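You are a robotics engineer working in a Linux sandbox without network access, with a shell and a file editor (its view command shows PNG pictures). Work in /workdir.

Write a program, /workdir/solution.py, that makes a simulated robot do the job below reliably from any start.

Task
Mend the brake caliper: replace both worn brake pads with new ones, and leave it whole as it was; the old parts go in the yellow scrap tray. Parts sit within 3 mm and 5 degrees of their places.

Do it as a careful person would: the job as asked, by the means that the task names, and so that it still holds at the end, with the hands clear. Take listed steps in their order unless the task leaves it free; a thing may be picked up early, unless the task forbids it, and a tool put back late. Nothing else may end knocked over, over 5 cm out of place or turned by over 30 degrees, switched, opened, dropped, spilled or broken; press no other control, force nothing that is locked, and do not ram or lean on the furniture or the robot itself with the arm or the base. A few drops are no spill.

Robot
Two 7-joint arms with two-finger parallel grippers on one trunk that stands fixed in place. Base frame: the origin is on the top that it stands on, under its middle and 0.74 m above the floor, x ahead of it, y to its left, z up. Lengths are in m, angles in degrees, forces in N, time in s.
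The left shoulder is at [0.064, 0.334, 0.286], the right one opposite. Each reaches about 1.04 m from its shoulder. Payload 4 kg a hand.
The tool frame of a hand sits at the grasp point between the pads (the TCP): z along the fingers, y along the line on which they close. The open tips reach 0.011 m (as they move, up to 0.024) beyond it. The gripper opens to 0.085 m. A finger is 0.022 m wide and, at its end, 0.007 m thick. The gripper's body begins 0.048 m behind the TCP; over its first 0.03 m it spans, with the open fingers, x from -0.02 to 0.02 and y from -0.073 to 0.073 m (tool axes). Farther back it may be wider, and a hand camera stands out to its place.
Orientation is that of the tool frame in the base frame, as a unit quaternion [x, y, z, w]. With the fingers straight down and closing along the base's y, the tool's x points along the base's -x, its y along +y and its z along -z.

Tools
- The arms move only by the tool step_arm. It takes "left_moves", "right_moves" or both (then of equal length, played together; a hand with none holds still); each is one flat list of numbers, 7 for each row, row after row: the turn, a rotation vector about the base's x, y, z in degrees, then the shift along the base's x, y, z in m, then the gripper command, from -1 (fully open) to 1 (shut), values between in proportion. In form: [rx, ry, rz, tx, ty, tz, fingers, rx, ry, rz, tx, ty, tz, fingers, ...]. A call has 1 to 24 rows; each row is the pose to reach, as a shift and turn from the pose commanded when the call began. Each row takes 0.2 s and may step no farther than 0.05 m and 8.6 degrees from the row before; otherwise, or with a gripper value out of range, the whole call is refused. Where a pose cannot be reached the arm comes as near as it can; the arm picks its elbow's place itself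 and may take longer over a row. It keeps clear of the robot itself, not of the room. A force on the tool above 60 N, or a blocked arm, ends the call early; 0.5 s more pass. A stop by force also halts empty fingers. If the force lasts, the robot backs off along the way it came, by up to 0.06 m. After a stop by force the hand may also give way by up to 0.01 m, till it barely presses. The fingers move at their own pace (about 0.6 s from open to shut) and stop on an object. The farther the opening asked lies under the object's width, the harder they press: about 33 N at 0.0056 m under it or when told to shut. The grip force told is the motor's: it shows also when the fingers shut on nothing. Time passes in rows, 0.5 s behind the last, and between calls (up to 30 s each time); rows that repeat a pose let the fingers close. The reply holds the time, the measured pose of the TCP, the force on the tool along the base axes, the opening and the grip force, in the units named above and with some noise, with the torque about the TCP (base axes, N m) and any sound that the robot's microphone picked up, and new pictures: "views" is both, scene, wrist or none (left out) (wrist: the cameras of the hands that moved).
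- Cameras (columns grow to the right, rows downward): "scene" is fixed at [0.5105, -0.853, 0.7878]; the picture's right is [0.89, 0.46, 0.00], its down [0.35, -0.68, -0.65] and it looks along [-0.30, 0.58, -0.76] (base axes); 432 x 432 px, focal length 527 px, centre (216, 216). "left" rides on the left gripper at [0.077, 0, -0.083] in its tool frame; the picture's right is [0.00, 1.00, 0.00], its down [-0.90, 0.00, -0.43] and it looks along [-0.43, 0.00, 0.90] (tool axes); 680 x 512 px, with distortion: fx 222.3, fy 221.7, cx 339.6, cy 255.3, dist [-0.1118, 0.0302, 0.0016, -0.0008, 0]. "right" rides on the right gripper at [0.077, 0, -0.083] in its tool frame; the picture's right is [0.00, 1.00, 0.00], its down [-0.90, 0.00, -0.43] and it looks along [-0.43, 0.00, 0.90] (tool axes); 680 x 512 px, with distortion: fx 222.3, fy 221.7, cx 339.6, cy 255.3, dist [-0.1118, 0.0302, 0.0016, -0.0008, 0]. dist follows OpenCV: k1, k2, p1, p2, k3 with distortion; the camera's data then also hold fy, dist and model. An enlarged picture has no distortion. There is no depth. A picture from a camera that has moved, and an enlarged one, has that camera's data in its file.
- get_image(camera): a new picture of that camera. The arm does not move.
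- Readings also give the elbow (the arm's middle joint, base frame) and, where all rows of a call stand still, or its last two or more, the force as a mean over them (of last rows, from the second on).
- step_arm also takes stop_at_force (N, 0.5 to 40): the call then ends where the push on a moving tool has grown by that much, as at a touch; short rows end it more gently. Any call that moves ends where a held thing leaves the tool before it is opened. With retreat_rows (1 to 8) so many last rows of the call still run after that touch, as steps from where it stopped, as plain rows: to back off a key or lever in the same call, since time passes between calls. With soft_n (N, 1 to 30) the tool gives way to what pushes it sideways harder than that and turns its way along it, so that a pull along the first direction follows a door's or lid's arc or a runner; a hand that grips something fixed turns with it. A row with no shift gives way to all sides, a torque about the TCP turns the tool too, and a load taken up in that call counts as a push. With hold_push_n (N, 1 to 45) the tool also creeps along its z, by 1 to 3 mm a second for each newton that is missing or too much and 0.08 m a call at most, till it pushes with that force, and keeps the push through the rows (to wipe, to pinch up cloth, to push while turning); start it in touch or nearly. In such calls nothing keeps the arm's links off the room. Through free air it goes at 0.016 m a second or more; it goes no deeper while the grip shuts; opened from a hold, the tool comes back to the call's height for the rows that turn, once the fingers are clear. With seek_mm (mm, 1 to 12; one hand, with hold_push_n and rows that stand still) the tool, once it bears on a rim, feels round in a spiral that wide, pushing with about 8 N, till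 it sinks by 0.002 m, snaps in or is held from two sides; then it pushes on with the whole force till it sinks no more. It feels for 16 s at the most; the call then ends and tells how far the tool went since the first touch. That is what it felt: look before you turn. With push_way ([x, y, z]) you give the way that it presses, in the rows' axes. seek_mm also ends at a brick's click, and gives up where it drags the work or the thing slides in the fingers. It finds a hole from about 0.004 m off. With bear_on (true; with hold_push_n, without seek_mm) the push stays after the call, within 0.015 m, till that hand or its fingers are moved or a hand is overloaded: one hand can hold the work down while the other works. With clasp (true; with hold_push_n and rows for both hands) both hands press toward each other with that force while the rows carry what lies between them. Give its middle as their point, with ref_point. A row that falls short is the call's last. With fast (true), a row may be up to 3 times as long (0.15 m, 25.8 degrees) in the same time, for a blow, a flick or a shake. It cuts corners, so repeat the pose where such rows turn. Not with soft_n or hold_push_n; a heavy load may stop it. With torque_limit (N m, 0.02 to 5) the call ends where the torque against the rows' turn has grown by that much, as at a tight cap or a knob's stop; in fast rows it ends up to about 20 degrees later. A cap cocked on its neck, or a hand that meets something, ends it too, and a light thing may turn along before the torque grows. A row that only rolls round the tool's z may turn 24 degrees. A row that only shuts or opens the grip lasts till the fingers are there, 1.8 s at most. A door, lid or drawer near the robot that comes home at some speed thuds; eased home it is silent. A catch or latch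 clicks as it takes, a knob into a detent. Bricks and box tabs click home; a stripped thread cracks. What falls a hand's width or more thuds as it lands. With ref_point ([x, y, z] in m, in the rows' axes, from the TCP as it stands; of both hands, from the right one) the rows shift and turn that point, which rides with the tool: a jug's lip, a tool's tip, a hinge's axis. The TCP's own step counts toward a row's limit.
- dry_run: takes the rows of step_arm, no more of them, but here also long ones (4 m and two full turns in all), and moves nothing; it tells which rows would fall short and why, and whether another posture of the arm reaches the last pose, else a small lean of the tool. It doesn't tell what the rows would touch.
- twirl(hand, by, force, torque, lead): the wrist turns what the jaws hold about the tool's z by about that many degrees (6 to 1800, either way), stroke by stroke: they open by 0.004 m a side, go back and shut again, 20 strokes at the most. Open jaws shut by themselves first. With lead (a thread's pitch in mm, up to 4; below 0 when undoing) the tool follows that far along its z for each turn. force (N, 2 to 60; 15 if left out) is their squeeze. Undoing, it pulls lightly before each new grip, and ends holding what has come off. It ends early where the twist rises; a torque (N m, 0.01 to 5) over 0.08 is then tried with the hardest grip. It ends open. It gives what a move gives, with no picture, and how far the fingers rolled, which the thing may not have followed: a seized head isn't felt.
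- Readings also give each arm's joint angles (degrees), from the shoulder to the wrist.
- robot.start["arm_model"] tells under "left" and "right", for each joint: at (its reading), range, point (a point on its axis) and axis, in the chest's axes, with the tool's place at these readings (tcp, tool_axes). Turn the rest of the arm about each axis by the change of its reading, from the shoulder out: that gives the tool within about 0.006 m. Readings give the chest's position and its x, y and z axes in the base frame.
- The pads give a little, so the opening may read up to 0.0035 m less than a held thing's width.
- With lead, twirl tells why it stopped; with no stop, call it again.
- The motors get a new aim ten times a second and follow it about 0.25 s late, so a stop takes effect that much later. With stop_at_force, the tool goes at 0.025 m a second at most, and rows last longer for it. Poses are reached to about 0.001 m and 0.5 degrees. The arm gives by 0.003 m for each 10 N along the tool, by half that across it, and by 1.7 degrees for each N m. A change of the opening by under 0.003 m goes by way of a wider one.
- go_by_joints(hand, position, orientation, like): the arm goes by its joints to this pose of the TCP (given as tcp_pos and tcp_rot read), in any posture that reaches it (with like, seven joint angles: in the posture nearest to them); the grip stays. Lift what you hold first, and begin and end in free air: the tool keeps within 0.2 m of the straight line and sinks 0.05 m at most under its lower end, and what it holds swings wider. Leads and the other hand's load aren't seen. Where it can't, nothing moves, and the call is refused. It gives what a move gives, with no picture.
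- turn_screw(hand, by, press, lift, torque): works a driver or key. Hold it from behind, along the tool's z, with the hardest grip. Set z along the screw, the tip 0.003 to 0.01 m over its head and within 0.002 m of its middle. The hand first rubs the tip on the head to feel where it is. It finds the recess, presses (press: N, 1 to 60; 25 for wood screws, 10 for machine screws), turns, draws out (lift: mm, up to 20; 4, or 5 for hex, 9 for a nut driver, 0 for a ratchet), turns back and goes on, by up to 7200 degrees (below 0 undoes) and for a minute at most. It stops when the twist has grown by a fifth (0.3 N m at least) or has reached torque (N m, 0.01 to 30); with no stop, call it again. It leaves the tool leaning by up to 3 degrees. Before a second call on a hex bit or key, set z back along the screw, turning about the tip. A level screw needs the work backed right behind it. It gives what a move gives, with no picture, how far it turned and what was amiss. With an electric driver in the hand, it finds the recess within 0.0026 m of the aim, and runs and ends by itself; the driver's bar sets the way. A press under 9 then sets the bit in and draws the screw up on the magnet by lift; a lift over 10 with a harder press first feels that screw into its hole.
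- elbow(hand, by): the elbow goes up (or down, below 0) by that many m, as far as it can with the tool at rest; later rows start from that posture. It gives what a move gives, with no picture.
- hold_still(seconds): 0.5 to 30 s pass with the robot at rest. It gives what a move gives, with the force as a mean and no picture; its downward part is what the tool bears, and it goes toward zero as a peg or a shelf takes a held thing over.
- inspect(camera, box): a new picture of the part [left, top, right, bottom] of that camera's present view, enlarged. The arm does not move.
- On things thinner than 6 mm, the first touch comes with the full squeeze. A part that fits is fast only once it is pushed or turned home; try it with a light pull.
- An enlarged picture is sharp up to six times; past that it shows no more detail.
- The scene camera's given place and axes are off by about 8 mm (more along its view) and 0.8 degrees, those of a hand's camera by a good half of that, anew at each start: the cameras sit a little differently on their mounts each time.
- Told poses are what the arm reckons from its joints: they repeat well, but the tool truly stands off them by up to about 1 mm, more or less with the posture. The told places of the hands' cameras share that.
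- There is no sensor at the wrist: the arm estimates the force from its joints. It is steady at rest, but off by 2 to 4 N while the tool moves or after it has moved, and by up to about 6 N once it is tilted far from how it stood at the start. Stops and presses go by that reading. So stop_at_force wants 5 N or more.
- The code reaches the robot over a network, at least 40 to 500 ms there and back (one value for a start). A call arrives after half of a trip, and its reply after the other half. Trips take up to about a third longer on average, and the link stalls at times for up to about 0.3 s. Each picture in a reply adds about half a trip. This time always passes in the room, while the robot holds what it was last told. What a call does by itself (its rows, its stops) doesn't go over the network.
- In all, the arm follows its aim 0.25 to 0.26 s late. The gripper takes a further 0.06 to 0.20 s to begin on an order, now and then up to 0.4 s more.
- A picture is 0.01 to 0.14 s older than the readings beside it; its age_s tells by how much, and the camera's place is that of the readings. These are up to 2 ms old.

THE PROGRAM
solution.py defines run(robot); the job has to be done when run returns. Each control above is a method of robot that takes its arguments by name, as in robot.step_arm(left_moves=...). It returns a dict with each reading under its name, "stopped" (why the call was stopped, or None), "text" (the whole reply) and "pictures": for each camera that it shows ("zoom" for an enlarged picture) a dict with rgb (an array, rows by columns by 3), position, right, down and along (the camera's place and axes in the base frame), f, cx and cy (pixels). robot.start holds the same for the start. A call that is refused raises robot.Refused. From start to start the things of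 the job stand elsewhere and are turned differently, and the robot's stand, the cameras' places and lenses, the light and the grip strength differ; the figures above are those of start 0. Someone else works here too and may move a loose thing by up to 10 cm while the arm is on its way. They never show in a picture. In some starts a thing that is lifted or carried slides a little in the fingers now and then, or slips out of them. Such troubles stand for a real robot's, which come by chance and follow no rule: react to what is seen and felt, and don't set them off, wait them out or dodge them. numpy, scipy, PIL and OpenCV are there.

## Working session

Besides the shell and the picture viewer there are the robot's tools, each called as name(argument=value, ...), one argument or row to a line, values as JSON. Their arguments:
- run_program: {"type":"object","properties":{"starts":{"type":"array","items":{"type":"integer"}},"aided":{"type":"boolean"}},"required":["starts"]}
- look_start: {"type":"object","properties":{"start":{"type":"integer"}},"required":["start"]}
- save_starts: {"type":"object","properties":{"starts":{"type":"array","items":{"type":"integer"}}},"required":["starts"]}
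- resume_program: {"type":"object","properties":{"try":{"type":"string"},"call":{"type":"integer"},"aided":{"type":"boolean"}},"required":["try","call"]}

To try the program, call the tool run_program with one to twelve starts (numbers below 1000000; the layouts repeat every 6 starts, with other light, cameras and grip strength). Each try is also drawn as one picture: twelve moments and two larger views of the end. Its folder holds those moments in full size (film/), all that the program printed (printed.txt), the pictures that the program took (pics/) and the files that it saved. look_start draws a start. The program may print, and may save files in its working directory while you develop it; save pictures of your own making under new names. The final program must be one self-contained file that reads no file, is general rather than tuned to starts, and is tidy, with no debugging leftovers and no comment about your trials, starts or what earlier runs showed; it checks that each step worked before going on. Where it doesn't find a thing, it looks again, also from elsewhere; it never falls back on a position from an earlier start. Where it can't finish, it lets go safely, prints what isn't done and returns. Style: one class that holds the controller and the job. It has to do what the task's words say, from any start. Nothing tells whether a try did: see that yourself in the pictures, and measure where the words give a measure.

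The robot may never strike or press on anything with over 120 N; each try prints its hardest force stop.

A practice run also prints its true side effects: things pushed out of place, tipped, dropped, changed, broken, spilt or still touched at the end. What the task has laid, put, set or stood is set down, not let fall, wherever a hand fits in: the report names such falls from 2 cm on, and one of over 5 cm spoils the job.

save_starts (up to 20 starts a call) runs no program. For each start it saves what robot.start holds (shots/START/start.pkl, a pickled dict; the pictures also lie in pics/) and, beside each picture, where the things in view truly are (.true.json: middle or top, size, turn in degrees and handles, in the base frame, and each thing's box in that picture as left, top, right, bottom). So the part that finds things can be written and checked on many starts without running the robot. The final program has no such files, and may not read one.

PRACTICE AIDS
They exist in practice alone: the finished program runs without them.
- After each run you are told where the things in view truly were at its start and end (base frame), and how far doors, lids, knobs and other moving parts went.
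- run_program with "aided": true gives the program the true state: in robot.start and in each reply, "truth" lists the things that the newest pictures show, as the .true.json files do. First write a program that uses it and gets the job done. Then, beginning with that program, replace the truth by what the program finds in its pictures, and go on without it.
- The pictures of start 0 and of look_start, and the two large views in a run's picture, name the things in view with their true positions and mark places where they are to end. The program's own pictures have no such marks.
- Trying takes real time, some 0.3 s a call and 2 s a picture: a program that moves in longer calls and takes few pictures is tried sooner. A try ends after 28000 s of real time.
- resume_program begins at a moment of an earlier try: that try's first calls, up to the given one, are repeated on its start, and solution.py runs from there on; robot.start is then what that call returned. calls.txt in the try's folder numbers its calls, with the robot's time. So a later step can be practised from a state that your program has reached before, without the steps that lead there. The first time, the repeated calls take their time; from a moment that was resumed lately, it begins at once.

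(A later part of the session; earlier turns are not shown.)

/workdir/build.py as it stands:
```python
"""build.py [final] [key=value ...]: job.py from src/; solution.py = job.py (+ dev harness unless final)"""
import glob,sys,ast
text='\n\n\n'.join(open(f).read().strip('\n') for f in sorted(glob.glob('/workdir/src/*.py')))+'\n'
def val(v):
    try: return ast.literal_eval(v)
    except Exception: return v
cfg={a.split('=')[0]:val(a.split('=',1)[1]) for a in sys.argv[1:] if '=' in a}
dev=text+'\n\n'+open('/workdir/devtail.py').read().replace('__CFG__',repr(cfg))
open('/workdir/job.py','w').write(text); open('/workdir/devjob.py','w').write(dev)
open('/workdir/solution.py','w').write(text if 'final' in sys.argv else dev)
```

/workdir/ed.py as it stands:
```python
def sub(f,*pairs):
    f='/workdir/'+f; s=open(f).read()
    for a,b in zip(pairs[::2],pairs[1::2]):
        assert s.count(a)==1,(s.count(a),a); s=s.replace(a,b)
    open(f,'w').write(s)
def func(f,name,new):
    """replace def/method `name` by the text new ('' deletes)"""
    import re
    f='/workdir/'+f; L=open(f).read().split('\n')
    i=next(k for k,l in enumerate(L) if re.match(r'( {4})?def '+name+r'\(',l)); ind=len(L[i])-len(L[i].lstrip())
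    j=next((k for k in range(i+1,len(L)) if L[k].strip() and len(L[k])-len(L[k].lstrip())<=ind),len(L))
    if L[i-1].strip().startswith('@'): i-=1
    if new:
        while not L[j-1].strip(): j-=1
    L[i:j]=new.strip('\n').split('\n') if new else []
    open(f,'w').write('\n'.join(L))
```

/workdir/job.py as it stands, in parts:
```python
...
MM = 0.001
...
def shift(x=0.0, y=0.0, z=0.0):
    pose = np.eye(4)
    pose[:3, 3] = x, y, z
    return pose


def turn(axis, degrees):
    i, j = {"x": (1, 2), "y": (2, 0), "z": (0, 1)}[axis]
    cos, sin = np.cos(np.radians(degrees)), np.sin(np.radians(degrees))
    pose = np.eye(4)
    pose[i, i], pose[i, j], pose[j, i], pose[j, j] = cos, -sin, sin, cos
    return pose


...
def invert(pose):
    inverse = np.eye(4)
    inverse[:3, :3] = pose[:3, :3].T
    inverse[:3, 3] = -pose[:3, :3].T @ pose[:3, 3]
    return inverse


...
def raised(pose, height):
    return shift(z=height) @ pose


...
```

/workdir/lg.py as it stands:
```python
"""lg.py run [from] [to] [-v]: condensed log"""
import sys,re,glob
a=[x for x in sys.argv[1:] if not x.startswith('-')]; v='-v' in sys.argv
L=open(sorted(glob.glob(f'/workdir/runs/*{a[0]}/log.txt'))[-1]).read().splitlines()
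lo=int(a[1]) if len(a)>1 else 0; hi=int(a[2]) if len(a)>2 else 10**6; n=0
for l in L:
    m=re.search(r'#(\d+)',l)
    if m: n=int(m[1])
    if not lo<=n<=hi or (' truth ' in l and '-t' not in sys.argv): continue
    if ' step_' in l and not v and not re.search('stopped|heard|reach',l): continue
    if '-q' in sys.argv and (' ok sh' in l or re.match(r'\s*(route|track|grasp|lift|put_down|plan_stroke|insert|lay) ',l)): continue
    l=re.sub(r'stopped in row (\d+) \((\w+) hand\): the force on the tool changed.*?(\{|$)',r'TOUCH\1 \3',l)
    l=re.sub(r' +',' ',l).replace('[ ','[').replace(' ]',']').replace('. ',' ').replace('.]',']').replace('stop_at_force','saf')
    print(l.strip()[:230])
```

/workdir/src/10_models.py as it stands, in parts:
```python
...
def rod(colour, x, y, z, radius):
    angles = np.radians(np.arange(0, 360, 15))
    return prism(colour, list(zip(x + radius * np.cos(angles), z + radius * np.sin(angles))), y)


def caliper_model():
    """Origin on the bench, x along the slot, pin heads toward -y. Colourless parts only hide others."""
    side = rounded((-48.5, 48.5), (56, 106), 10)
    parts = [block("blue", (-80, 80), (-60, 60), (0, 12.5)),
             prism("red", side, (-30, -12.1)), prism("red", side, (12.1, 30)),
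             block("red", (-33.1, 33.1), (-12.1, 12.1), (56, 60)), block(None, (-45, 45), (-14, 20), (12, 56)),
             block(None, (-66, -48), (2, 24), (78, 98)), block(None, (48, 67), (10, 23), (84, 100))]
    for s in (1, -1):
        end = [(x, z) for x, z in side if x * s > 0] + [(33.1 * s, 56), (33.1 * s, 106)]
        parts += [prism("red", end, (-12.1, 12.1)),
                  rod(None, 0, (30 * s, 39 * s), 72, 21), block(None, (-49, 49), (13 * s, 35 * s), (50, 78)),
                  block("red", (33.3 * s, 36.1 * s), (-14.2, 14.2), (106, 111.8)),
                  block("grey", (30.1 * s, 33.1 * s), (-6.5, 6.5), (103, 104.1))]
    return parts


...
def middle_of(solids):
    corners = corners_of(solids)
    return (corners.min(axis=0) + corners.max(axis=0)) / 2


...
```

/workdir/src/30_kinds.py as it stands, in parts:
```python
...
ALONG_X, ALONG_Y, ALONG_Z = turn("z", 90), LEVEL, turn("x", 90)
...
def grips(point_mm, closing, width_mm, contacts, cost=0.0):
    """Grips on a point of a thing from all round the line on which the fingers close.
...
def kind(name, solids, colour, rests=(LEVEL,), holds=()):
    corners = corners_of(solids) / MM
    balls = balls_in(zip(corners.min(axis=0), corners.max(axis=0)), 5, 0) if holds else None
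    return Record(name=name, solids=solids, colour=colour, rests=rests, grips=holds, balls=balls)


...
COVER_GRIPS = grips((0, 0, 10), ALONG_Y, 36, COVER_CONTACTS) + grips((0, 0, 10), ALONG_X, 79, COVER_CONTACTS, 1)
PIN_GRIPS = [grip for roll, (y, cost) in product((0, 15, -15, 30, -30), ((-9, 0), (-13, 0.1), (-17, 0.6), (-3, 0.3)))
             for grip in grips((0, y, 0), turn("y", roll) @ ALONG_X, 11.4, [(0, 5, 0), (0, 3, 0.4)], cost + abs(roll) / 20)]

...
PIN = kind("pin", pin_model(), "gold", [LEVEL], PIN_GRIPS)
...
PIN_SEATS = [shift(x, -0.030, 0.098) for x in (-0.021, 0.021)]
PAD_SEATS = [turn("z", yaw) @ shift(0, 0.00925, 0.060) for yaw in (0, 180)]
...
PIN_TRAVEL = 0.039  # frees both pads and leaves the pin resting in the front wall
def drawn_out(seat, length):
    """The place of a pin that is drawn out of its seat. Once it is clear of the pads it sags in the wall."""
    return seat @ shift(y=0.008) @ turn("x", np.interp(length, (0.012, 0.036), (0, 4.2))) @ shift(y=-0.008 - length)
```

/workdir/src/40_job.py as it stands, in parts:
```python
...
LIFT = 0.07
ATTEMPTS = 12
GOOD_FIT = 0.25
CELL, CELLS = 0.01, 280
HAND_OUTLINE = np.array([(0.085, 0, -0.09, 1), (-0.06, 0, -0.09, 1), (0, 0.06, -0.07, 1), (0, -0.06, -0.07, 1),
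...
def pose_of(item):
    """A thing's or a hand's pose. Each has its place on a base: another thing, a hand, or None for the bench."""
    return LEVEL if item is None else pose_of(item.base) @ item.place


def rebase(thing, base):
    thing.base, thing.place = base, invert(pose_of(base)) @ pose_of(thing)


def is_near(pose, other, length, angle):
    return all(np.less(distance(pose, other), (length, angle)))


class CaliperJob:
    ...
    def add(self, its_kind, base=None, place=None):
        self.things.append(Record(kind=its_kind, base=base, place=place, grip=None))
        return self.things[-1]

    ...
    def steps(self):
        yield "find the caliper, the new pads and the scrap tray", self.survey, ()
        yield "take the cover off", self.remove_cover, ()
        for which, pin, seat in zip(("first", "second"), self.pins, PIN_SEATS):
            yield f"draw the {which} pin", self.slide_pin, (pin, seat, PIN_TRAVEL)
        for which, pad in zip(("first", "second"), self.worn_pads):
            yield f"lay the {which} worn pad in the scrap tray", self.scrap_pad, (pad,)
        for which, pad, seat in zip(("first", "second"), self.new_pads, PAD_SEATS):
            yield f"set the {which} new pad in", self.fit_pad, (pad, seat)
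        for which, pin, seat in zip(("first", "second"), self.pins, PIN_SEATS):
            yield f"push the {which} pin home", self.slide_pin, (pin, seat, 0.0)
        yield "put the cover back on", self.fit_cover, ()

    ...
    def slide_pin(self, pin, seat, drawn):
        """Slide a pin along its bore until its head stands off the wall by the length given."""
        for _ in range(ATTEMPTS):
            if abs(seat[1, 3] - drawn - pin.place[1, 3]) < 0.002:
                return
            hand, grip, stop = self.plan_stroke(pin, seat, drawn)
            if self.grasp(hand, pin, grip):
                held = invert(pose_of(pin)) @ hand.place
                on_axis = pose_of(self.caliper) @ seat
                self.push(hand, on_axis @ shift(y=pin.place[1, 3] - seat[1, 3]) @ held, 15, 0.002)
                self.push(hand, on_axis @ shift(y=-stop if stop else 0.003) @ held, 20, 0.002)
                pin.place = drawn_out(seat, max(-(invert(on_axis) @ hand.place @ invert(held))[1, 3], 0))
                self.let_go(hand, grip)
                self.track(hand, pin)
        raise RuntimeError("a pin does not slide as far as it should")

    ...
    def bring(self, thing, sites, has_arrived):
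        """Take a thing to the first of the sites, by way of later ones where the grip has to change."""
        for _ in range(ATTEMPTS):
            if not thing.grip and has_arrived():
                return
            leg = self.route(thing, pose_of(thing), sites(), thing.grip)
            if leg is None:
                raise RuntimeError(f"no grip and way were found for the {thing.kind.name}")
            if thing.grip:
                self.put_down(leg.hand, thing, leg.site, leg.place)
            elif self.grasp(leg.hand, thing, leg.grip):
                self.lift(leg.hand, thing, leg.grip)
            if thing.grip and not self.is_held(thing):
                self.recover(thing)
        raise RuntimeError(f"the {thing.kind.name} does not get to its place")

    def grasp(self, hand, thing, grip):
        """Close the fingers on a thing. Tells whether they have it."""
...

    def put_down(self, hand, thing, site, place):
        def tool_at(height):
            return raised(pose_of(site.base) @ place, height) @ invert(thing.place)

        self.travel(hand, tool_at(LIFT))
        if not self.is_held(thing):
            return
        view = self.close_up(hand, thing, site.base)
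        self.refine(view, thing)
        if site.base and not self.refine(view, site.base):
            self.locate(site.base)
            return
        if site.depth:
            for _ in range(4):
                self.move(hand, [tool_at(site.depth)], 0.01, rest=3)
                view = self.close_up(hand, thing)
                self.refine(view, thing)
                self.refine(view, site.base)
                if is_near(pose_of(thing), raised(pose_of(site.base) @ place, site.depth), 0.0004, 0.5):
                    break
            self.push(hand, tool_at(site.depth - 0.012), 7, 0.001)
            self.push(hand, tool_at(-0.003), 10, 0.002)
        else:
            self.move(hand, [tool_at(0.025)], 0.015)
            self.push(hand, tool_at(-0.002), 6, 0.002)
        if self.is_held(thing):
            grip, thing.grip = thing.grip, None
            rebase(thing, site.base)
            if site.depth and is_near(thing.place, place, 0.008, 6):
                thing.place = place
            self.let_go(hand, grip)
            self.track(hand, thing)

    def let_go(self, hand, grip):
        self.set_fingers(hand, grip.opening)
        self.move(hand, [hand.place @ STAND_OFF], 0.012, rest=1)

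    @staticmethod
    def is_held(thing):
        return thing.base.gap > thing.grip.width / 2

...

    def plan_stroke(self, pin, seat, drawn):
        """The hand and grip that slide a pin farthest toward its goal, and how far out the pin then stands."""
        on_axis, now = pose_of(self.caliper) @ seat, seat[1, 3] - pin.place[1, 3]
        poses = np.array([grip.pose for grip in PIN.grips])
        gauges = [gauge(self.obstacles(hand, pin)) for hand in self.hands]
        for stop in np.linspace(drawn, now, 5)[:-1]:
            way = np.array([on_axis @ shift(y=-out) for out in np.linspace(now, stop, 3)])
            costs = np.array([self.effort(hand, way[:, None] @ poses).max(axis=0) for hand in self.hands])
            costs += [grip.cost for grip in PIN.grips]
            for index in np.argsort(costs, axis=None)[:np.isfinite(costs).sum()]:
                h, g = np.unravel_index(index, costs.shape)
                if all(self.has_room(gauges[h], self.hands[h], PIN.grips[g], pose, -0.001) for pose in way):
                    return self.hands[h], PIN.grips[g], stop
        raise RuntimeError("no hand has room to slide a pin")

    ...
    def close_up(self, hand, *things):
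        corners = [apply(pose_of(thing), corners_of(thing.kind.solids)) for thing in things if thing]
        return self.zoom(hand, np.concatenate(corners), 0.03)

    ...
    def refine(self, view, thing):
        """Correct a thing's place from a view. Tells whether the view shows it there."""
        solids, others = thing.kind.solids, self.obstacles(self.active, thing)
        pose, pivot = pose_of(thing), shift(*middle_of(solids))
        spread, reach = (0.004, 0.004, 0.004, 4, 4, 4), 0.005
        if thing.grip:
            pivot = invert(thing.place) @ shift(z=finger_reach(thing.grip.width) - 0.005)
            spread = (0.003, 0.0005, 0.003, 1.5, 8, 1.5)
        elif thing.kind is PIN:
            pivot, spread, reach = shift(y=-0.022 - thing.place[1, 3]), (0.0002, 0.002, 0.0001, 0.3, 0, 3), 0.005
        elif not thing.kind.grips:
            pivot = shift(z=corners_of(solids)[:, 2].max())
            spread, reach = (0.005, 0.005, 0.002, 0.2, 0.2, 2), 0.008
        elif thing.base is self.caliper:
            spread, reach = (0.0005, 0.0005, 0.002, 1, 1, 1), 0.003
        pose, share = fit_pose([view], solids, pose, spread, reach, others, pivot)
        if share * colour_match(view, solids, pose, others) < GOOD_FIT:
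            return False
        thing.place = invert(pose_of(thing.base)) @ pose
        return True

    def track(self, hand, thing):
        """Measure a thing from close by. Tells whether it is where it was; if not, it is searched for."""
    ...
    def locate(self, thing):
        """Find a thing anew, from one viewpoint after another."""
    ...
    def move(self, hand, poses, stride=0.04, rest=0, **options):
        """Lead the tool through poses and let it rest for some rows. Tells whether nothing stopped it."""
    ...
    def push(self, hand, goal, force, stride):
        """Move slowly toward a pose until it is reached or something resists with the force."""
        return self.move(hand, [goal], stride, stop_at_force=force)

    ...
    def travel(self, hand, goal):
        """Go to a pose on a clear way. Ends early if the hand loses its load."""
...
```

View /workdir/tmp/m.png

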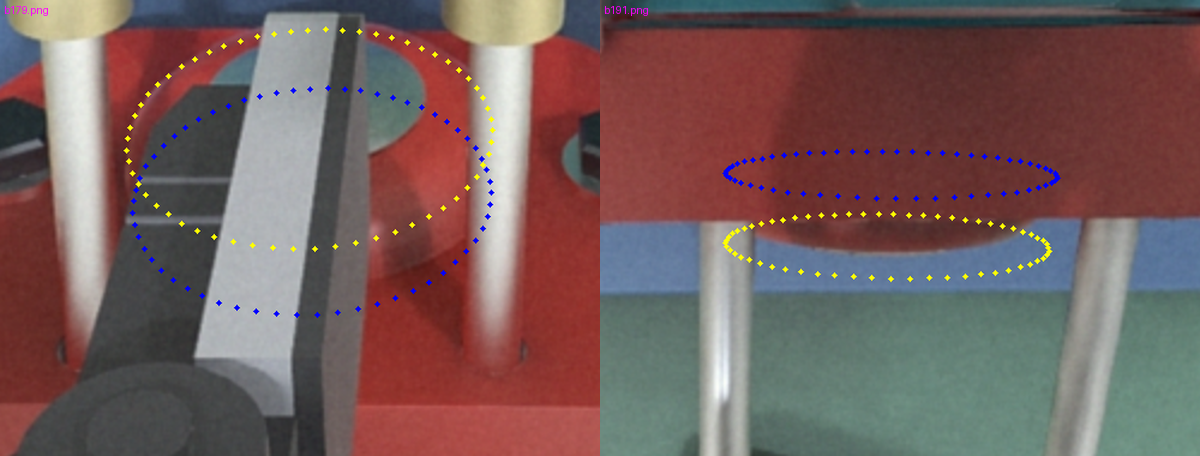

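```bash
cd /workdir && python3 - <<'E'
from ed import *
sub('src/10_models.py','rod(None, 0, (30 * s, 39 * s), 72, 21)','rod(None, 0, (30 * s, 37.5 * s), 68, 21)')
sub('src/30_kinds.py','''((-9, 0), (-13, 0.1), (-17, 0.6), (-3, 0.3)))
             for grip in grips((0, y, 0), turn("y", roll) @ ALONG_X, 11.4, [(0, 5, 0), (0, 3, 0.4)], cost + abs(roll) / 20)]''',
'''((-9, 0), (-14, 0.1), (-18, 0.6), (-3, 0.3)))
             for grip in grips((0, y, 0), turn("y", roll) @ ALONG_X, 11.4, [(0, 6.5, 0), (0, 4.5, 0.6)], cost + abs(roll) / 20)]''')
J='src/40_job.py'
sub(J,'''def is_near(''','''def standing_out(pin):
    return max(pin.seat[1, 3] - pin.place[1, 3], 0.0)


def settled(thing):
    """A thing's place, cleared of measuring errors where it is known how the thing rests."""
    if thing.kind is PIN:
        return drawn_out(thing.seat, standing_out(thing))
    if not thing.kind.grips:
        return shift(*thing.place[:2, 3]) @ turn("z", np.degrees(np.arctan2(thing.place[1, 0], thing.place[0, 0])))
    return thing.place if thing.seat is None else thing.seat


def is_near(''',
'thing.base, thing.place = base, invert(pose_of(base)) @ pose_of(thing)','thing.base, thing.place, thing.seat = base, invert(pose_of(base)) @ pose_of(thing), None',
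'place=place, grip=None','place=place, seat=place, grip=None',
'pose, pivot = pose_of(thing), shift(*middle_of(solids))','pose, pivot = pose_of(thing.base) @ settled(thing), shift(*middle_of(solids))',
'(0.0002, 0.002, 0.0001, 0.3, 0, 3)','(0.0002, 0.002, 0.0001, 0.2, 0, 3)',
'''for which, pin, seat in zip(("first", "second"), self.pins, PIN_SEATS):
            yield f"draw the {which} pin", self.slide_pin, (pin, seat, PIN_TRAVEL)''','''for which, pin in zip(("first", "second"), self.pins):
            yield f"draw the {which} pin", self.slide_pin, (pin, PIN_TRAVEL)''',
'''for which, pin, seat in zip(("first", "second"), self.pins, PIN_SEATS):
            yield f"push the {which} pin home", self.slide_pin, (pin, seat, 0.0)''','''for which, pin in zip(("first", "second"), self.pins):
            yield f"push the {which} pin home", self.slide_pin, (pin, 0.0)''',
'def plan_stroke(self, pin, seat, drawn)','def plan_stroke(self, pin, drawn)',
'on_axis, now = pose_of(self.caliper) @ seat, seat[1, 3] - pin.place[1, 3]','on_axis, now = pose_of(self.caliper) @ pin.seat, standing_out(pin)',
'GOOD_FIT = 0.25','GOOD_FIT = 0.25\nNUDGES = [shift(x * MM, y * MM) for x, y in sorted(product((0, -0.6, 0.6), repeat=2), key=np.linalg.norm)]')
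func(J,'slide_pin','''
    def slide_pin(self, pin, drawn):
        """Slide a pin along its bore until its head stands off the wall by the length given."""
        for _ in range(ATTEMPTS):
            if abs(standing_out(pin) - drawn) < 0.002:
                return
            hand, grip, stop = self.plan_stroke(pin, drawn)
            if self.grasp(hand, pin, grip):
                held = invert(pose_of(pin)) @ hand.place
                on_axis = pose_of(self.caliper) @ pin.seat
                self.push(hand, on_axis @ shift(y=-standing_out(pin)) @ held, 15, 0.002)
                self.push(hand, on_axis @ shift(y=-stop if stop else 0.004) @ held, 20, 0.002)
                pin.place = on_axis = invert(pose_of(self.caliper)) @ hand.place @ invert(held)
                self.let_go(hand, grip)
                self.track(hand, pin)
        raise RuntimeError("a pin does not slide as far as it should")
'''.replace('pin.place = on_axis =','pin.place ='))
func(J,'put_down','''
    def put_down(self, hand, thing, site, place):
        self.travel(hand, self.tool_over(thing, site, place, LIFT))
        if not self.is_held(thing):
            return
        view = self.close_up(hand, thing, site.base)
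        self.refine(view, thing)
        if site.base and not self.refine(view, site.base):
            self.locate(site.base)
        elif (self.insert if site.depth else self.lay)(hand, thing, site, place) and self.is_held(thing):
            grip, thing.grip = thing.grip, None
            rebase(thing, site.base)
            thing.seat = place if site.depth else None
            self.let_go(hand, grip)
            self.track(hand, thing)

    @staticmethod
    def tool_over(thing, site, place, height):
        """The pose of the hand that holds a thing at a height over a place."""
        return raised(pose_of(site.base) @ place, height) @ invert(thing.place)

    def lay(self, hand, thing, site, place):
        """Lower a thing until it touches down. Tells whether that is where it should."""
        self.move(hand, [self.tool_over(thing, site, place, 0.025)], 0.015)
        self.push(hand, self.tool_over(thing, site, place, -0.002), 6, 0.002)
        return True

    def insert(self, hand, thing, site, place):
        """Line a thing up over its seat and push it in. Tells whether it got there; if not, it is drawn back."""
        for nudge in NUDGES:
            for _ in range(4):
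                self.move(hand, [self.tool_over(thing, site, place @ nudge, site.depth)], 0.01, rest=3)
                if not self.is_held(thing):
                    return False
                view = self.close_up(hand, thing)
                self.refine(view, thing)
                self.refine(view, site.base)
                if is_near(hand.place, self.tool_over(thing, site, place @ nudge, site.depth), 0.001, 1):
                    break
            if self.push(hand, self.tool_over(thing, site, place @ nudge, max(site.depth - 0.016, 0.003)), 7, 0.001):
                self.push(hand, self.tool_over(thing, site, place, -0.004), 10, 0.002)
                if is_near(hand.place, self.tool_over(thing, site, place, -0.001), 0.004, 3):
                    return True
            self.move(hand, [self.tool_over(thing, site, place @ nudge, site.depth)], 0.005)
        return False
''')
E
python3 build.py resume=/workdir/runs/012_start9/c/8.pkl "truth=['pin','cover']" hook=/workdir/tmp/hook_seat.py
cat > tmp/hook_seat.py <<'E'
def hook(job):
    for t in job.things: t.seat=None
    for p,s in zip(job.pins,PIN_SEATS): p.seat=s
    for p,s in zip(job.new_pads,PAD_SEATS): p.seat=s
E
```

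```text
(no output)
```

resume_program(
  try="012_start9",
  call=175,
  aided=true,
)

```text
start 9: the program ran to its end; ended at 336 s after 51 calls; force stops 0; side effects: none; picture: runs/013_start9/film.png
truly, at the start (base frame, m): brake caliper middle [0.32, 0.211, 0.056], turned 169.0 degrees; new brake pad middle [0.559, 0.261, 0.039], turned -171.0 degrees; new brake pad middle [0.572, 0.172, 0.039], turned -171.0 degrees; pad pin middle [0.344, 0.218, 0.098], turned 169.0 degrees; pad pin middle [0.302, 0.226, 0.098], turned 169.0 degrees; dust cover middle [0.32, 0.211, 0.116], turned 169.0 degrees; yellow scrap tray top [0.064, 0.166, 0.004], turned 178.0 degrees; brake caliper leaflet middle [0.319, -0.088, 0.133], turned 174.0 degrees; brake pad board middle [0.567, 0.209, 0.016], turned -171.0 degrees
truly, at the end (base frame, m): brake caliper middle [0.32, 0.211, 0.056], turned 169.0 degrees; pad pin middle [0.343, 0.218, 0.098], turned 169.0 degrees; pad pin middle [0.302, 0.226, 0.098], turned 169.0 degrees; dust cover middle [0.32, 0.211, 0.116], turned 169.0 degrees; worn brake pad middle [0.067, 0.203, 0.007], turned -153.0 degrees; worn brake pad middle [0.066, 0.125, 0.007], turned -92.0 degrees; yellow scrap tray top [0.063, 0.166, 0.004], turned 178.0 degrees; brake caliper leaflet middle [0.319, -0.088, 0.133], turned 174.0 degrees
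```

```bash
cd /workdir && python3 lg.py 013_start9 175 240 -v | grep -v "^track\|^grasp" | sed 's/q=\[[^]]*\]//' | cut -c1-200
```

```text
#176 hold_0 r t=266.5 p=[359.9 -249.5 469.6] F=[-0.3 -0.1 1.1] gap=85.2  seconds=0.5
=== STEP 8 after call 176: push the first pin home
plan_stroke pin
-> left [-0 -14 18 -127.3 127.3 0] z [0 0 -100] cost 0.1 0.0 cpu 0.1
#177 step_2 l t=267.6 p=[356.9 290 190.3] F=[-0.7 0.4 -0.3] gap=20.4 
#178 step_1 l t=268.6 p=[356.8 289.4 150] F=[0.1 0.0 -0.5] gap=20.4 
#179 step_1 l t=269.4 p=[356.9 289.4 150.2] F=[-0.1 -0.5 -0.3] gap=20.4 
#180 refine caliper ok sh=0.83 cm=0.96 d=[0.7 0.3 0.7 0.2 -0.2 -0.1] place=[320.6 210.1 1.1 0 0.7 169]
#180 refine pin ok sh=0.81 cm=0.74 d=[-0.8 0.3 -2.8 3.4 -0 -0.8] place=[-21.4 -68.8 94.6 4.2 0 -0.3]
#181 step_4 l t=271.6 p=[358.9 290.5 131.3] F=[-0.7 -1.6 -1.8] gap=20.4 
#182 refine caliper ok sh=0.78 cm=0.96 d=[-0.2 0.1 -0.1 -0.2 -0 0.1] place=[320.8 210 1 0 0.5 169.1]
#182 refine pin ok sh=0.96 cm=0.77 d=[0.1 0.1 -0 0 0 0.1] place=[-21.3 -68.8 94.5 4.2 0 -0.2]
#183 step_5 l t=274.0 p=[357.5 289.4 111.7] F=[0.9 -0.9 -0.5] gap=20.4  saf=10
#184 step_1 l t=275.0 p=[357.4 289.4 111.8] F=[0.9 -1.0 0.0] gap=11.2 
#185 step_3 l t=276.2 p=[357.4 287.8 116.7] F=[-0.2 -0.1 -3.1] gap=11.2  saf=15
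#186 step_20 l t=280.8 p=[349.2 250.2 116.7] F=[2.6 0.5 -2.1] gap=11.2  saf=20
#187 step_2 l t=281.8 p=[349.2 249.7 116.6] F=[1.8 8.0 -2.2] gap=11.2  saf=20
#188 step_1 l t=283.2 p=[349.1 249.7 116.5] F=[-0.6 1.0 -1.2] gap=20.0 
#189 step_4 l t=284.6 p=[348.7 246.3 151.9] F=[0.0 -0.3 -0.8] gap=20.0 
#190 refine caliper ok sh=0.91 cm=0.98 d=[-0.2 -1.2 -0.2 -0.5 0.1 0.2] place=[321.3 211.1 0.8 -0.2 -0.2 169.2]
#190 refine pin ok sh=0.80 cm=0.46 d=[-0.3 -0.6 -0 -0 0.4 -0.3] place=[-21 -30.1 98 0 -0 -0.3]
=== STEP 9 after call 190: push the second pin home
plan_stroke pin
-> left [-0 -14 18 -127.3 127.3 0] z [0 0 -100] cost 0.1 0.0 cpu 0.1
#191 step_2 l t=286.5 p=[348.1 246.7 191.7] F=[1.5 -0.2 -1.5] gap=20.0 
#192 step_2 l t=287.5 p=[316.9 297 149.4] F=[1.1 0.0 -1.0] gap=20.0 
#193 step_1 l t=288.3 p=[317.3 296.5 149.3] F=[0.2 -0.9 -1.6] gap=20.0 
#194 refine caliper ok sh=0.86 cm=0.97 d=[-0.3 1.2 0.2 0.6 -0.1 -0.2] place=[321.3 209.9 1 0 0.7 169]
#194 refine pin ok sh=0.87 cm=0.74 d=[0.3 -1.2 -1.5 1.9 0 -0.1] place=[20.6 -69 94.5 4.2 0 -1]
#195 step_4 l t=290.4 p=[318.3 299.5 131.4] F=[-1.5 0.4 -1.6] gap=20.0 
#196 refine caliper ok sh=0.80 cm=0.98 d=[0.1 -0.1 0.1 -0.1 0.1 0] place=[321.2 210 1.2 -0.1 0.6 169]
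#196 refine pin ok sh=0.84 cm=0.78 d=[-0.3 0.1 -0 0 0 0] place=[20.3 -68.9 94.5 4.2 0 -0.9]
#197 step_5 l t=292.8 p=[317.3 297.3 112.4] F=[0.6 -1.7 -0.6] gap=20.0  saf=10
#198 step_1 l t=293.8 p=[317.3 297.2 112.5] F=[0.4 -1.9 -0.6] gap=11.2 
#199 step_3 l t=295.0 p=[315.6 295.9 117] F=[0.3 -0.3 -1.3] gap=11.2  saf=15
#200 step_20 l t=299.6 p=[308.9 257.4 117.3] F=[0.4 -0.5 -1.4] gap=11.2  saf=20
#201 step_2 l t=300.6 p=[308.7 257.2 117.4] F=[1.6 8.2 -0.6] gap=11.2  saf=20
#202 step_1 l t=302.5 p=[308.7 257.3 117.3] F=[0.6 -1.7 -0.9] gap=20.0 
#203 step_4 l t=303.9 p=[308.6 254.4 152.5] F=[-0.4 0.8 -1.5] gap=20.0 
#204 refine caliper ok sh=0.91 cm=0.99 d=[0.4 -0.9 -0.8 -0.6 -0.1 -0] place=[321.1 211 0.4 -0 -0.3 169]
#204 refine pin ok sh=0.83 cm=0.49 d=[0.3 -0.8 -0 0.3 -0.2 -1.4] place=[21.1 -30.1 98 -0 0 -1]
=== STEP 10 after call 204: put the cover back on
route cover
-> left grip [-4.2 0 25.6 0 165 0] 0.036000000000000004 cost 0.0 z [-21 11.9 -97] to caliper [0 0 106 0 0 0] z [-25.3 5.3 -96.6] cpu 0.0
#205 step_2 l t=305.8 p=[307.9 254.1 192.5] F=[-0.9 -1.7 -1.0] gap=20.0 
#206 step_14 l t=309.2 p=[351.5 334.6 99.7] F=[0.2 -1.5 -2.7] gap=20.0 
#207 step_1 l t=310.2 p=[350.2 334 60.9] F=[-0.2 -0.6 -2.3] gap=20.0 
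#208 step_1 l t=311.2 p=[350.7 333.7 61] F=[0.5 -0.7 -3.0] gap=45.2 
#209 refine cover ok sh=0.92 cm=0.99 d=[-0.3 0.1 -0.1 -0.1 -0.2 0.1] place=[340.7 339.6 0.8 -1.1 0.3 150.1]
#210 step_4 l t=312.9 p=[348.1 335.1 45.8] F=[-0.4 0.6 -2.3] gap=45.2 
#211 refine cover ok sh=0.92 cm=0.99 d=[1 -0.1 -0.8 0.2 -0.8 0] place=[339.9 340.2 -0 -0.1 0.4 150.2]
#212 step_6 l t=315.0 p=[344.2 338.2 26.1] F=[0.0 -1.4 -1.9] gap=45.2  saf=10
#213 step_1 l t=316.5 p=[344.3 338.2 26.1] F=[0.9 -0.2 -2.5] gap=36.0 
lift left cover
#214 step_15 l t=320.1 p=[344.1 338.2 96] F=[0.0 0.1 -1.4] gap=36.0  saf=30
#215 refine cover ok sh=0.96 cm=0.99 d=[-0.6 -0.3 0.5 -0.3 -0.3 -0] place=[2.6 -0 25.8 -0.1 -165.2 -0.5]
route cover
-> left grip [-4.1 -0.1 25.6 0.1 165.2 0.5] 0.036000000000000004 cost 0.0 z [-22.7 12.4 -96.6] to caliper [0 0 106 0 0 0] z [-25.1 4.7 -96.7] cpu 0.0
put_down left cover
#216 step_2 l t=321.5 p=[344 338.1 136.5] F=[-0.4 -0.7 -2.2] gap=36.0 
#217 step_4 l t=322.9 p=[324.6 210.3 201.9] F=[0.8 0.5 -2.0] gap=36.0 
#218 refine cover ok sh=0.99 cm=0.99 d=[0.2 0 -0.2 -0.1 -0 0] place=[2.5 -0 26 -0.1 -165.2 -0.6]
#218 refine caliper ok sh=0.94 cm=0.97 d=[0.5 -0.5 0.7 0.2 -0 0] place=[320.7 211.5 1.1 0 -0 169.1]
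insert left cover
#219 step_10 l t=326.1 p=[324.5 210.3 140.7] F=[-0.1 0.1 -1.8] gap=36.0 
#220 refine cover ok sh=0.96 cm=0.99 d=[-0.1 0.1 0 0.2 -0.2 -0.1] place=[2.6 0 26 0 -165.4 -0.4]
#220 refine caliper ok sh=0.90 cm=0.99 d=[0.1 0.2 -0.3 0 0.1 -0.1] place=[320.5 211.3 0.8 -0.2 0 169]
#221 step_6 l t=328.5 p=[324.5 210.6 135] F=[-1.4 -0.2 -2.9] gap=36.0  saf=7
#222 step_4 l t=329.9 p=[323.9 210.7 132] F=[-2.1 0.1 6.5] gap=36.0  saf=10 {'heard': 'snap'}
#223 step_1 l t=331.4 p=[323.8 210.7 131.9] F=[0.2 1.3 -2.3] gap=44.8 
#224 step_4 l t=332.8 p=[333.4 209.7 162.9] F=[-0.2 -0.6 -2.9] gap=44.8 
#225 refine caliper ok sh=0.88 cm=0.98 d=[-0 -0.1 -0.2 -0 -0.2 0.1] place=[320.5 211.4 0.6 0 0 169.1]
#225 refine cover ok sh=0.99 cm=0.99 d=[0.2 0.1 0 0.2 0.3 0.1] place=[0.7 0.3 105.5 0.3 -0 0.1]
#226 step_9 l t=336.0 p=[359.3 250.5 469.9] F=[0.6 -0.2 -3.3] gap=44.8 
```

```bash
cd /workdir && grep -h "heard" runs/*/log.txt runs/*/printed.txt | sed 's/q=\[[^]]*\]//' | cut -c1-170 | head -20; python3 lg.py 010_start9 42 56 -v | grep -v "^track\|^grasp\|refine" | sed 's/q=\[[^]]*\]//' | cut -c1-200; ls runs/013_start9 runs/013_start9/film
```

```text
   #30 step_15 l t=46.0 p=[322.3 211.2 203. ] F=[0.7 -0.2 -2.4] gap=36.0  stop_at_force=30  {'heard': 'pop'}
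     #222 step_4 l t=329.9 p=[323.9 210.7 132. ] F=[-2.1 0.1 6.5] gap=36.0  stop_at_force=10  {'heard': 'snap'}
lift t=16.7 left p=[0.3202, 0.2103, 0.1349] F=[-2.1, 0.8, 0.1] T=[-0.05, -0.34, -0.24] gap=0.036 gf=22.4   {'heard': 'pop'}
 t=30.7 left p=[0.5096, 0.2448, 0.18] F=[-1.6, -0.3, -0.8] T=[-0.09, -0.39, -0.06] gap=0.0 gf=17.7   {'heard': 'thud'}
#42 step_1 l t=64.5 p=[349.4 250.1 155.1] F=[-0.4 0.8 -1.3] gap=20.8 
#44 step_4 l t=67.5 p=[350.5 249.9 139.5] F=[1.5 0.6 -1.5] gap=20.8 
#46 step_5 l t=70.0 p=[350.3 248.5 120.7] F=[1.1 0.4 -0.7] gap=20.8  saf=10
#47 step_1 l t=71.2 p=[350.4 248.4 121.1] F=[0.1 -0.4 0.7] gap=11.2 
#48 step_1 l t=72.0 p=[350.1 248.5 121] F=[-0.4 -0.2 2.5] gap=11.2  saf=15
#49 step_20 l t=76.6 p=[356.7 286.8 120.4] F=[-0.1 0.7 -1.7] gap=10.8  saf=20
#50 step_1 l t=77.6 p=[356.6 286.8 120.4] F=[-1.2 0.9 -1.9] gap=20.8 
#51 step_4 l t=79.0 p=[356.9 287.3 155.6] F=[1.5 0.9 -0.5] gap=20.8 
=== STEP 3 after call 52: draw the second pin
plan_stroke pin
-> left [-0 -13 21.5 -127.3 127.3 0] z [0 0 -100] cost 0.6 0.039 cpu 0.1
#53 step_2 l t=80.9 p=[308 257.1 155.2] F=[0.4 -0.5 -0.6] gap=20.8 
#54 step_1 l t=81.7 p=[308.4 257.3 155.1] F=[-0.1 -0.1 -0.3] gap=20.8 
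#56 step_4 l t=84.0 p=[308.8 256.2 139.8] F=[-0.3 0.6 -0.6] gap=20.8 
runs/013_start9:
c
calls.txt
film
film.png
log.txt
o
pics
printed.txt
solution.py
v

runs/013_start9/film:
00_176s.png
01_186s.png
02_196s.png
03_207s.png
04_218s.png
05_232s.png
06_261s.png
07_275s.png
08_290s.png
09_306s.png
10_323s.png
11_336s.png
```

View /workdir/runs/013_start9/film.png

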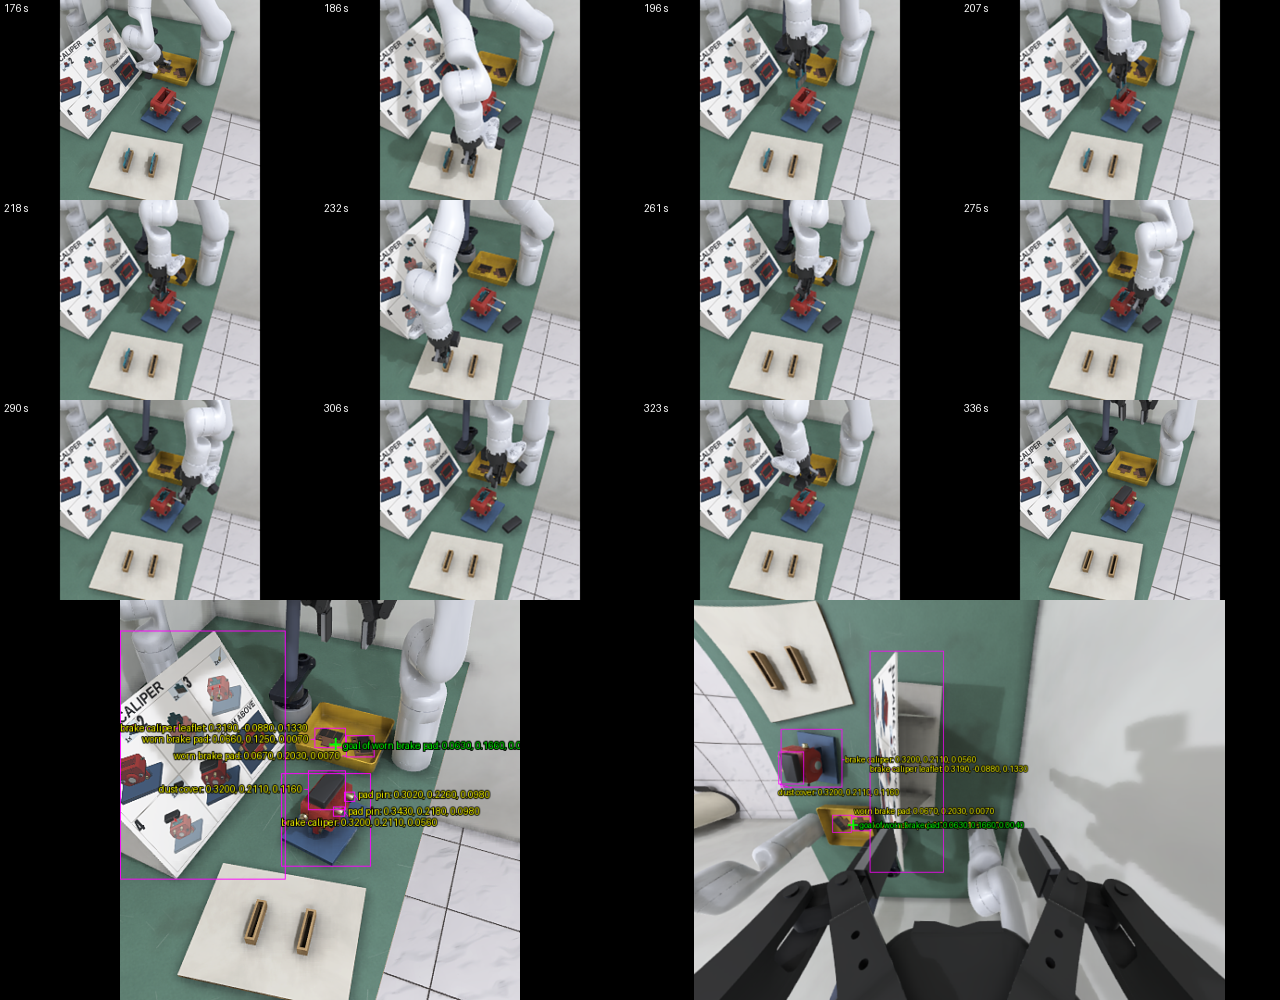

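```bash
cd /workdir && python3 build.py "truth=['pin','cover','brake pad','tray']"
```

```text
(no output)
```

run_program(
  starts=[6,7,8,10,11],
  aided=true,
)

```text
start 6: the program ran to its end; ended at 360 s after 210 calls; force stops 0; side effects: none; picture: runs/014_start6/film.png
truly, at the start (base frame, m): brake caliper middle [0.228, -0.302, 0.056], turned 95.0 degrees; new brake pad middle [0.249, -0.606, 0.039], turned 80.0 degrees; new brake pad middle [0.16, -0.592, 0.039], turned 80.0 degrees; pad pin middle [0.241, -0.322, 0.098], turned 95.0 degrees; pad pin middle [0.237, -0.28, 0.098], turned 95.0 degrees; dust cover middle [0.228, -0.302, 0.116], turned 95.0 degrees; yellow scrap tray top [0.233, -0.022, 0.004], turned 57.0 degrees; brake pad board middle [0.197, -0.598, 0.016], turned 80.0 degrees; yellow scrap tray middle [0.233, -0.022, 0.02], turned 57.0 degrees
truly, at the end (base frame, m): brake caliper middle [0.228, -0.302, 0.056], turned 95.0 degrees; new brake pad middle [0.222, -0.302, 0.09], turned 95.0 degrees; new brake pad middle [0.234, -0.301, 0.09], turned -85.0 degrees; pad pin middle [0.241, -0.322, 0.098], turned 96.0 degrees; pad pin middle [0.237, -0.279, 0.098], turned 96.0 degrees; dust cover middle [0.228, -0.302, 0.116], turned 95.0 degrees; worn brake pad middle [0.266, -0.043, 0.007], turned 57.0 degrees; worn brake pad middle [0.202, -0.002, 0.007], turned 56.0 degrees; yellow scrap tray top [0.233, -0.022, 0.004], turned 57.0 degrees

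start 7: the program ran to its end; ended at 75 s after 41 calls; force stops 0; side effects: none; picture: runs/014_start7/film.png
truly, at the start (base frame, m): brake caliper middle [0.201, 0.264, 0.056], turned -98.0 degrees; new brake pad middle [0.114, 0.557, 0.039], turned -103.0 degrees; new brake pad middle [0.201, 0.537, 0.039], turned -103.0 degrees; pad pin middle [0.193, 0.286, 0.098], turned -98.0 degrees; pad pin middle [0.187, 0.245, 0.098], turned -98.0 degrees; dust cover middle [0.201, 0.264, 0.116], turned -98.0 degrees; yellow scrap tray top [0.232, 0.002, 0.004], turned -119.0 degrees; brake caliper leaflet middle [0.483, 0.207, 0.133], turned -89.0 degrees; yellow scrap tray middle [0.232, 0.002, 0.02], turned -119.0 degrees; washing basket middle [0.393, 0.884, 0.043], turned -90.0 degrees; teal t-shirt middle [0.515, 0.892, 0.038], its own corners (two of the hem, then the upper outer ends) [[0.387, 0.941, 0.006], [0.457, 0.784, 0.006], [0.534, 0.811, 0.018], [0.478, 0.945, 0.005]], the middle of its top edge [0.558, 0.81, 0.008], 13% lying open; teal t-shirt middle [0.263, 0.882, 0.04], its own corners (two of the hem, then the upper outer ends) [[0.328, 0.902, 0.006], [0.316, 0.912, 0.006], [0.348, 0.877, 0.005], [0.299, 0.997, 0.044]], the middle of its top edge [0.215, 0.914, 0.08], 12% lying open; brake pad board middle [0.165, 0.545, 0.016], turned -103.0 degrees
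truly, at the end (base frame, m): brake caliper middle [0.201, 0.264, 0.056], turned -98.0 degrees; new brake pad middle [0.114, 0.557, 0.039], turned -103.0 degrees; new brake pad middle [0.201, 0.537, 0.039], turned -103.0 degrees; pad pin middle [0.193, 0.286, 0.098], turned -98.0 degrees; pad pin middle [0.187, 0.245, 0.098], turned -98.0 degrees; dust cover middle [0.08, 0.138, 0.01], turned -60.0 degrees; worn brake pad middle [0.21, 0.262, 0.09], turned -98.0 degrees; worn brake pad middle [0.192, 0.265, 0.09], turned 82.0 degrees; yellow scrap tray top [0.232, 0.002, 0.004], turned -119.0 degrees; brake caliper leaflet middle [0.483, 0.207, 0.133], turned -89.0 degrees
Stopped: no hand has room to slide a pin. Not done: draw the first pin; draw the second pin; lay the first worn pad in the scrap tray; lay the second worn pad in the scrap tray; set the first new pad in; set the second new pad in; push the first pin home; push the second pin home; put the cover back on.

start 8: the program ran to its end; ended at 1066 s after 653 calls; force stops 2, the hardest at 67 N; side effects: brk pad is still touched; picture: runs/014_start8/film.png
truly, at the start (base frame, m): brake caliper middle [0.207, 0.28, 0.056], turned -66.0 degrees; new brake pad middle [0.12, 0.556, 0.039], turned -90.0 degrees; new brake pad middle [0.21, 0.555, 0.039], turned -90.0 degrees; pad pin middle [0.188, 0.295, 0.098], turned -66.0 degrees; pad pin middle [0.205, 0.257, 0.098], turned -66.0 degrees; dust cover middle [0.207, 0.28, 0.116], turned -66.0 degrees; yellow scrap tray top [0.185, 0.01, 0.004], turned -110.0 degrees; brake caliper leaflet middle [0.472, 0.195, 0.133], turned -103.0 degrees; yellow scrap tray middle [0.185, 0.01, 0.02], turned -110.0 degrees; brake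 pad board middle [0.173, 0.556, 0.016], turned -90.0 degrees
truly, at the end (base frame, m): brake caliper middle [0.207, 0.28, 0.056], turned -66.0 degrees; new brake pad middle [0.213, 0.283, 0.09], turned -66.0 degrees; new brake pad middle [0.382, 0.25, 0.44], turned 90.0 degrees; pad pin middle [0.152, 0.279, 0.096], turned -68.0 degrees; pad pin middle [0.162, 0.238, 0.084], turned -71.0 degrees; dust cover middle [0.08, 0.198, 0.01], turned -90.0 degrees; worn brake pad middle [0.149, 0.024, 0.007], turned 100.0 degrees; worn brake pad middle [0.199, 0.276, 0.09], turned 114.0 degrees; yellow scrap tray top [0.185, 0.01, 0.004], turned -110.0 degrees; brake caliper leaflet middle [0.472, 0.195, 0.133], turned -103.0 degrees
Stopped: the new pad does not get to its place. Not done: set the second new pad in; push the first pin home; push the second pin home; put the cover back on.

start 10: the program ran to its end; ended at 97 s after 67 calls; force stops 0; side effects: brk scrap was pushed out of place; brk scrap is still touched; picture: runs/014_start10/film.png
truly, at the start (base frame, m): brake caliper middle [0.208, -0.311, 0.056], turned 83.0 degrees; new brake pad middle [0.26, -0.584, 0.039], turned 87.0 degrees; new brake pad middle [0.17, -0.579, 0.039], turned 87.0 degrees; pad pin middle [0.216, -0.333, 0.098], turned 83.0 degrees; pad pin middle [0.221, -0.292, 0.098], turned 83.0 degrees; dust cover middle [0.208, -0.311, 0.116], turned 83.0 degrees; yellow scrap tray top [0.206, -0.013, 0.004], turned 84.0 degrees; brake pad board middle [0.207, -0.581, 0.016], turned 87.0 degrees
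truly, at the end (base frame, m): brake caliper middle [0.208, -0.311, 0.056], turned 83.0 degrees; new brake pad middle [0.26, -0.584, 0.039], turned 87.0 degrees; new brake pad middle [0.17, -0.579, 0.039], turned 87.0 degrees; pad pin middle [0.255, -0.338, 0.096], turned 83.0 degrees; pad pin middle [0.221, -0.292, 0.098], turned 83.0 degrees; dust cover middle [0.081, -0.198, 0.01], turned 90.0 degrees; worn brake pad middle [0.199, -0.31, 0.09], turned 83.0 degrees; yellow scrap tray top [0.208, -0.003, 0.029], turned 87.0 degrees; yellow scrap tray middle [0.209, 0.002, 0.044], turned 87.0 degrees
Stopped: no clear way was found for the right arm. Not done: draw the second pin; lay the first worn pad in the scrap tray; lay the second worn pad in the scrap tray; set the first new pad in; set the second new pad in; push the first pin home; push the second pin home; put the cover back on.
 "solution.py", line 1362, in run
    try: job.run()
         ~~~~~~~^^
  File "solution.py", line 779, in run
    self.park(self.active)
    ~~~~~~~~~^^^^^^^^^^^^^
  File "solution.py", line 1250, in park
    self.travel(hand, LOOKOUTS[hand.side])
    ~~~~~~~~~~~^^^^^^^^^^^^^^^^^^^^^^^^^^^
  File "solution.py", line 1234, in travel
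    for stretch in self.plan_way(hand, goal):
                   ~~~~~~~~~~~~~^^^^^^^^^^^^
  File "solution.py", line 1059, in plan_way
    raise RuntimeError(f"no clear way was found for the {hand.side} arm")
RuntimeError: no clear way was found for the right arm

start 11: the program ran to its end; ended at 67 s after 39 calls; force stops 0; side effects: none; picture: runs/014_start11/film.png
truly, at the start (base frame, m): brake caliper middle [0.204, 0.25, 0.056], turned -98.0 degrees; new brake pad middle [0.111, 0.536, 0.039], turned -86.0 degrees; new brake pad middle [0.201, 0.542, 0.039], turned -86.0 degrees; pad pin middle [0.196, 0.273, 0.098], turned -98.0 degrees; pad pin middle [0.19, 0.231, 0.098], turned -98.0 degrees; dust cover middle [0.204, 0.25, 0.116], turned -98.0 degrees; yellow scrap tray top [0.195, -0.015, 0.004], turned -88.0 degrees; brake caliper leaflet middle [0.462, 0.219, 0.133], turned -87.0 degrees; yellow scrap tray middle [0.195, -0.015, 0.02], turned -88.0 degrees; washing basket middle [0.393, 0.884, 0.043], turned -90.0 degrees; teal t-shirt middle [0.515, 0.892, 0.038], its own corners (two of the hem, then the upper outer ends) [[0.387, 0.941, 0.006], [0.457, 0.784, 0.006], [0.534, 0.811, 0.018], [0.478, 0.945, 0.005]], the middle of its top edge [0.558, 0.81, 0.008], 13% lying open; brake pad board middle [0.164, 0.539, 0.016], turned -86.0 degrees; teal t-shirt middle [0.263, 0.882, 0.04], its own corners (two of the hem, then the upper outer ends) [[0.328, 0.902, 0.006], [0.316, 0.912, 0.006], [0.348, 0.877, 0.005], [0.299, 0.997, 0.044]], the middle of its top edge [0.215, 0.914, 0.08], 12% lying open
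truly, at the end (base frame, m): brake caliper middle [0.204, 0.25, 0.056], turned -98.0 degrees; new brake pad middle [0.111, 0.536, 0.039], turned -86.0 degrees; new brake pad middle [0.201, 0.542, 0.039], turned -86.0 degrees; pad pin middle [0.196, 0.273, 0.098], turned -98.0 degrees; pad pin middle [0.19, 0.231, 0.098], turned -98.0 degrees; dust cover middle [0.061, 0.14, 0.01], turned -30.0 degrees; worn brake pad middle [0.212, 0.249, 0.09], turned -98.0 degrees; worn brake pad middle [0.195, 0.251, 0.09], turned 82.0 degrees; yellow scrap tray top [0.195, -0.015, 0.004], turned -88.0 degrees; brake caliper leaflet middle [0.462, 0.219, 0.133], turned -87.0 degrees
Stopped: no hand has room to slide a pin. Not done: draw the first pin; draw the second pin; lay the first worn pad in the scrap tray; lay the second worn pad in the scrap tray; set the first new pad in; set the second new pad in; push the first pin home; push the second pin home; put the cover back on.
```

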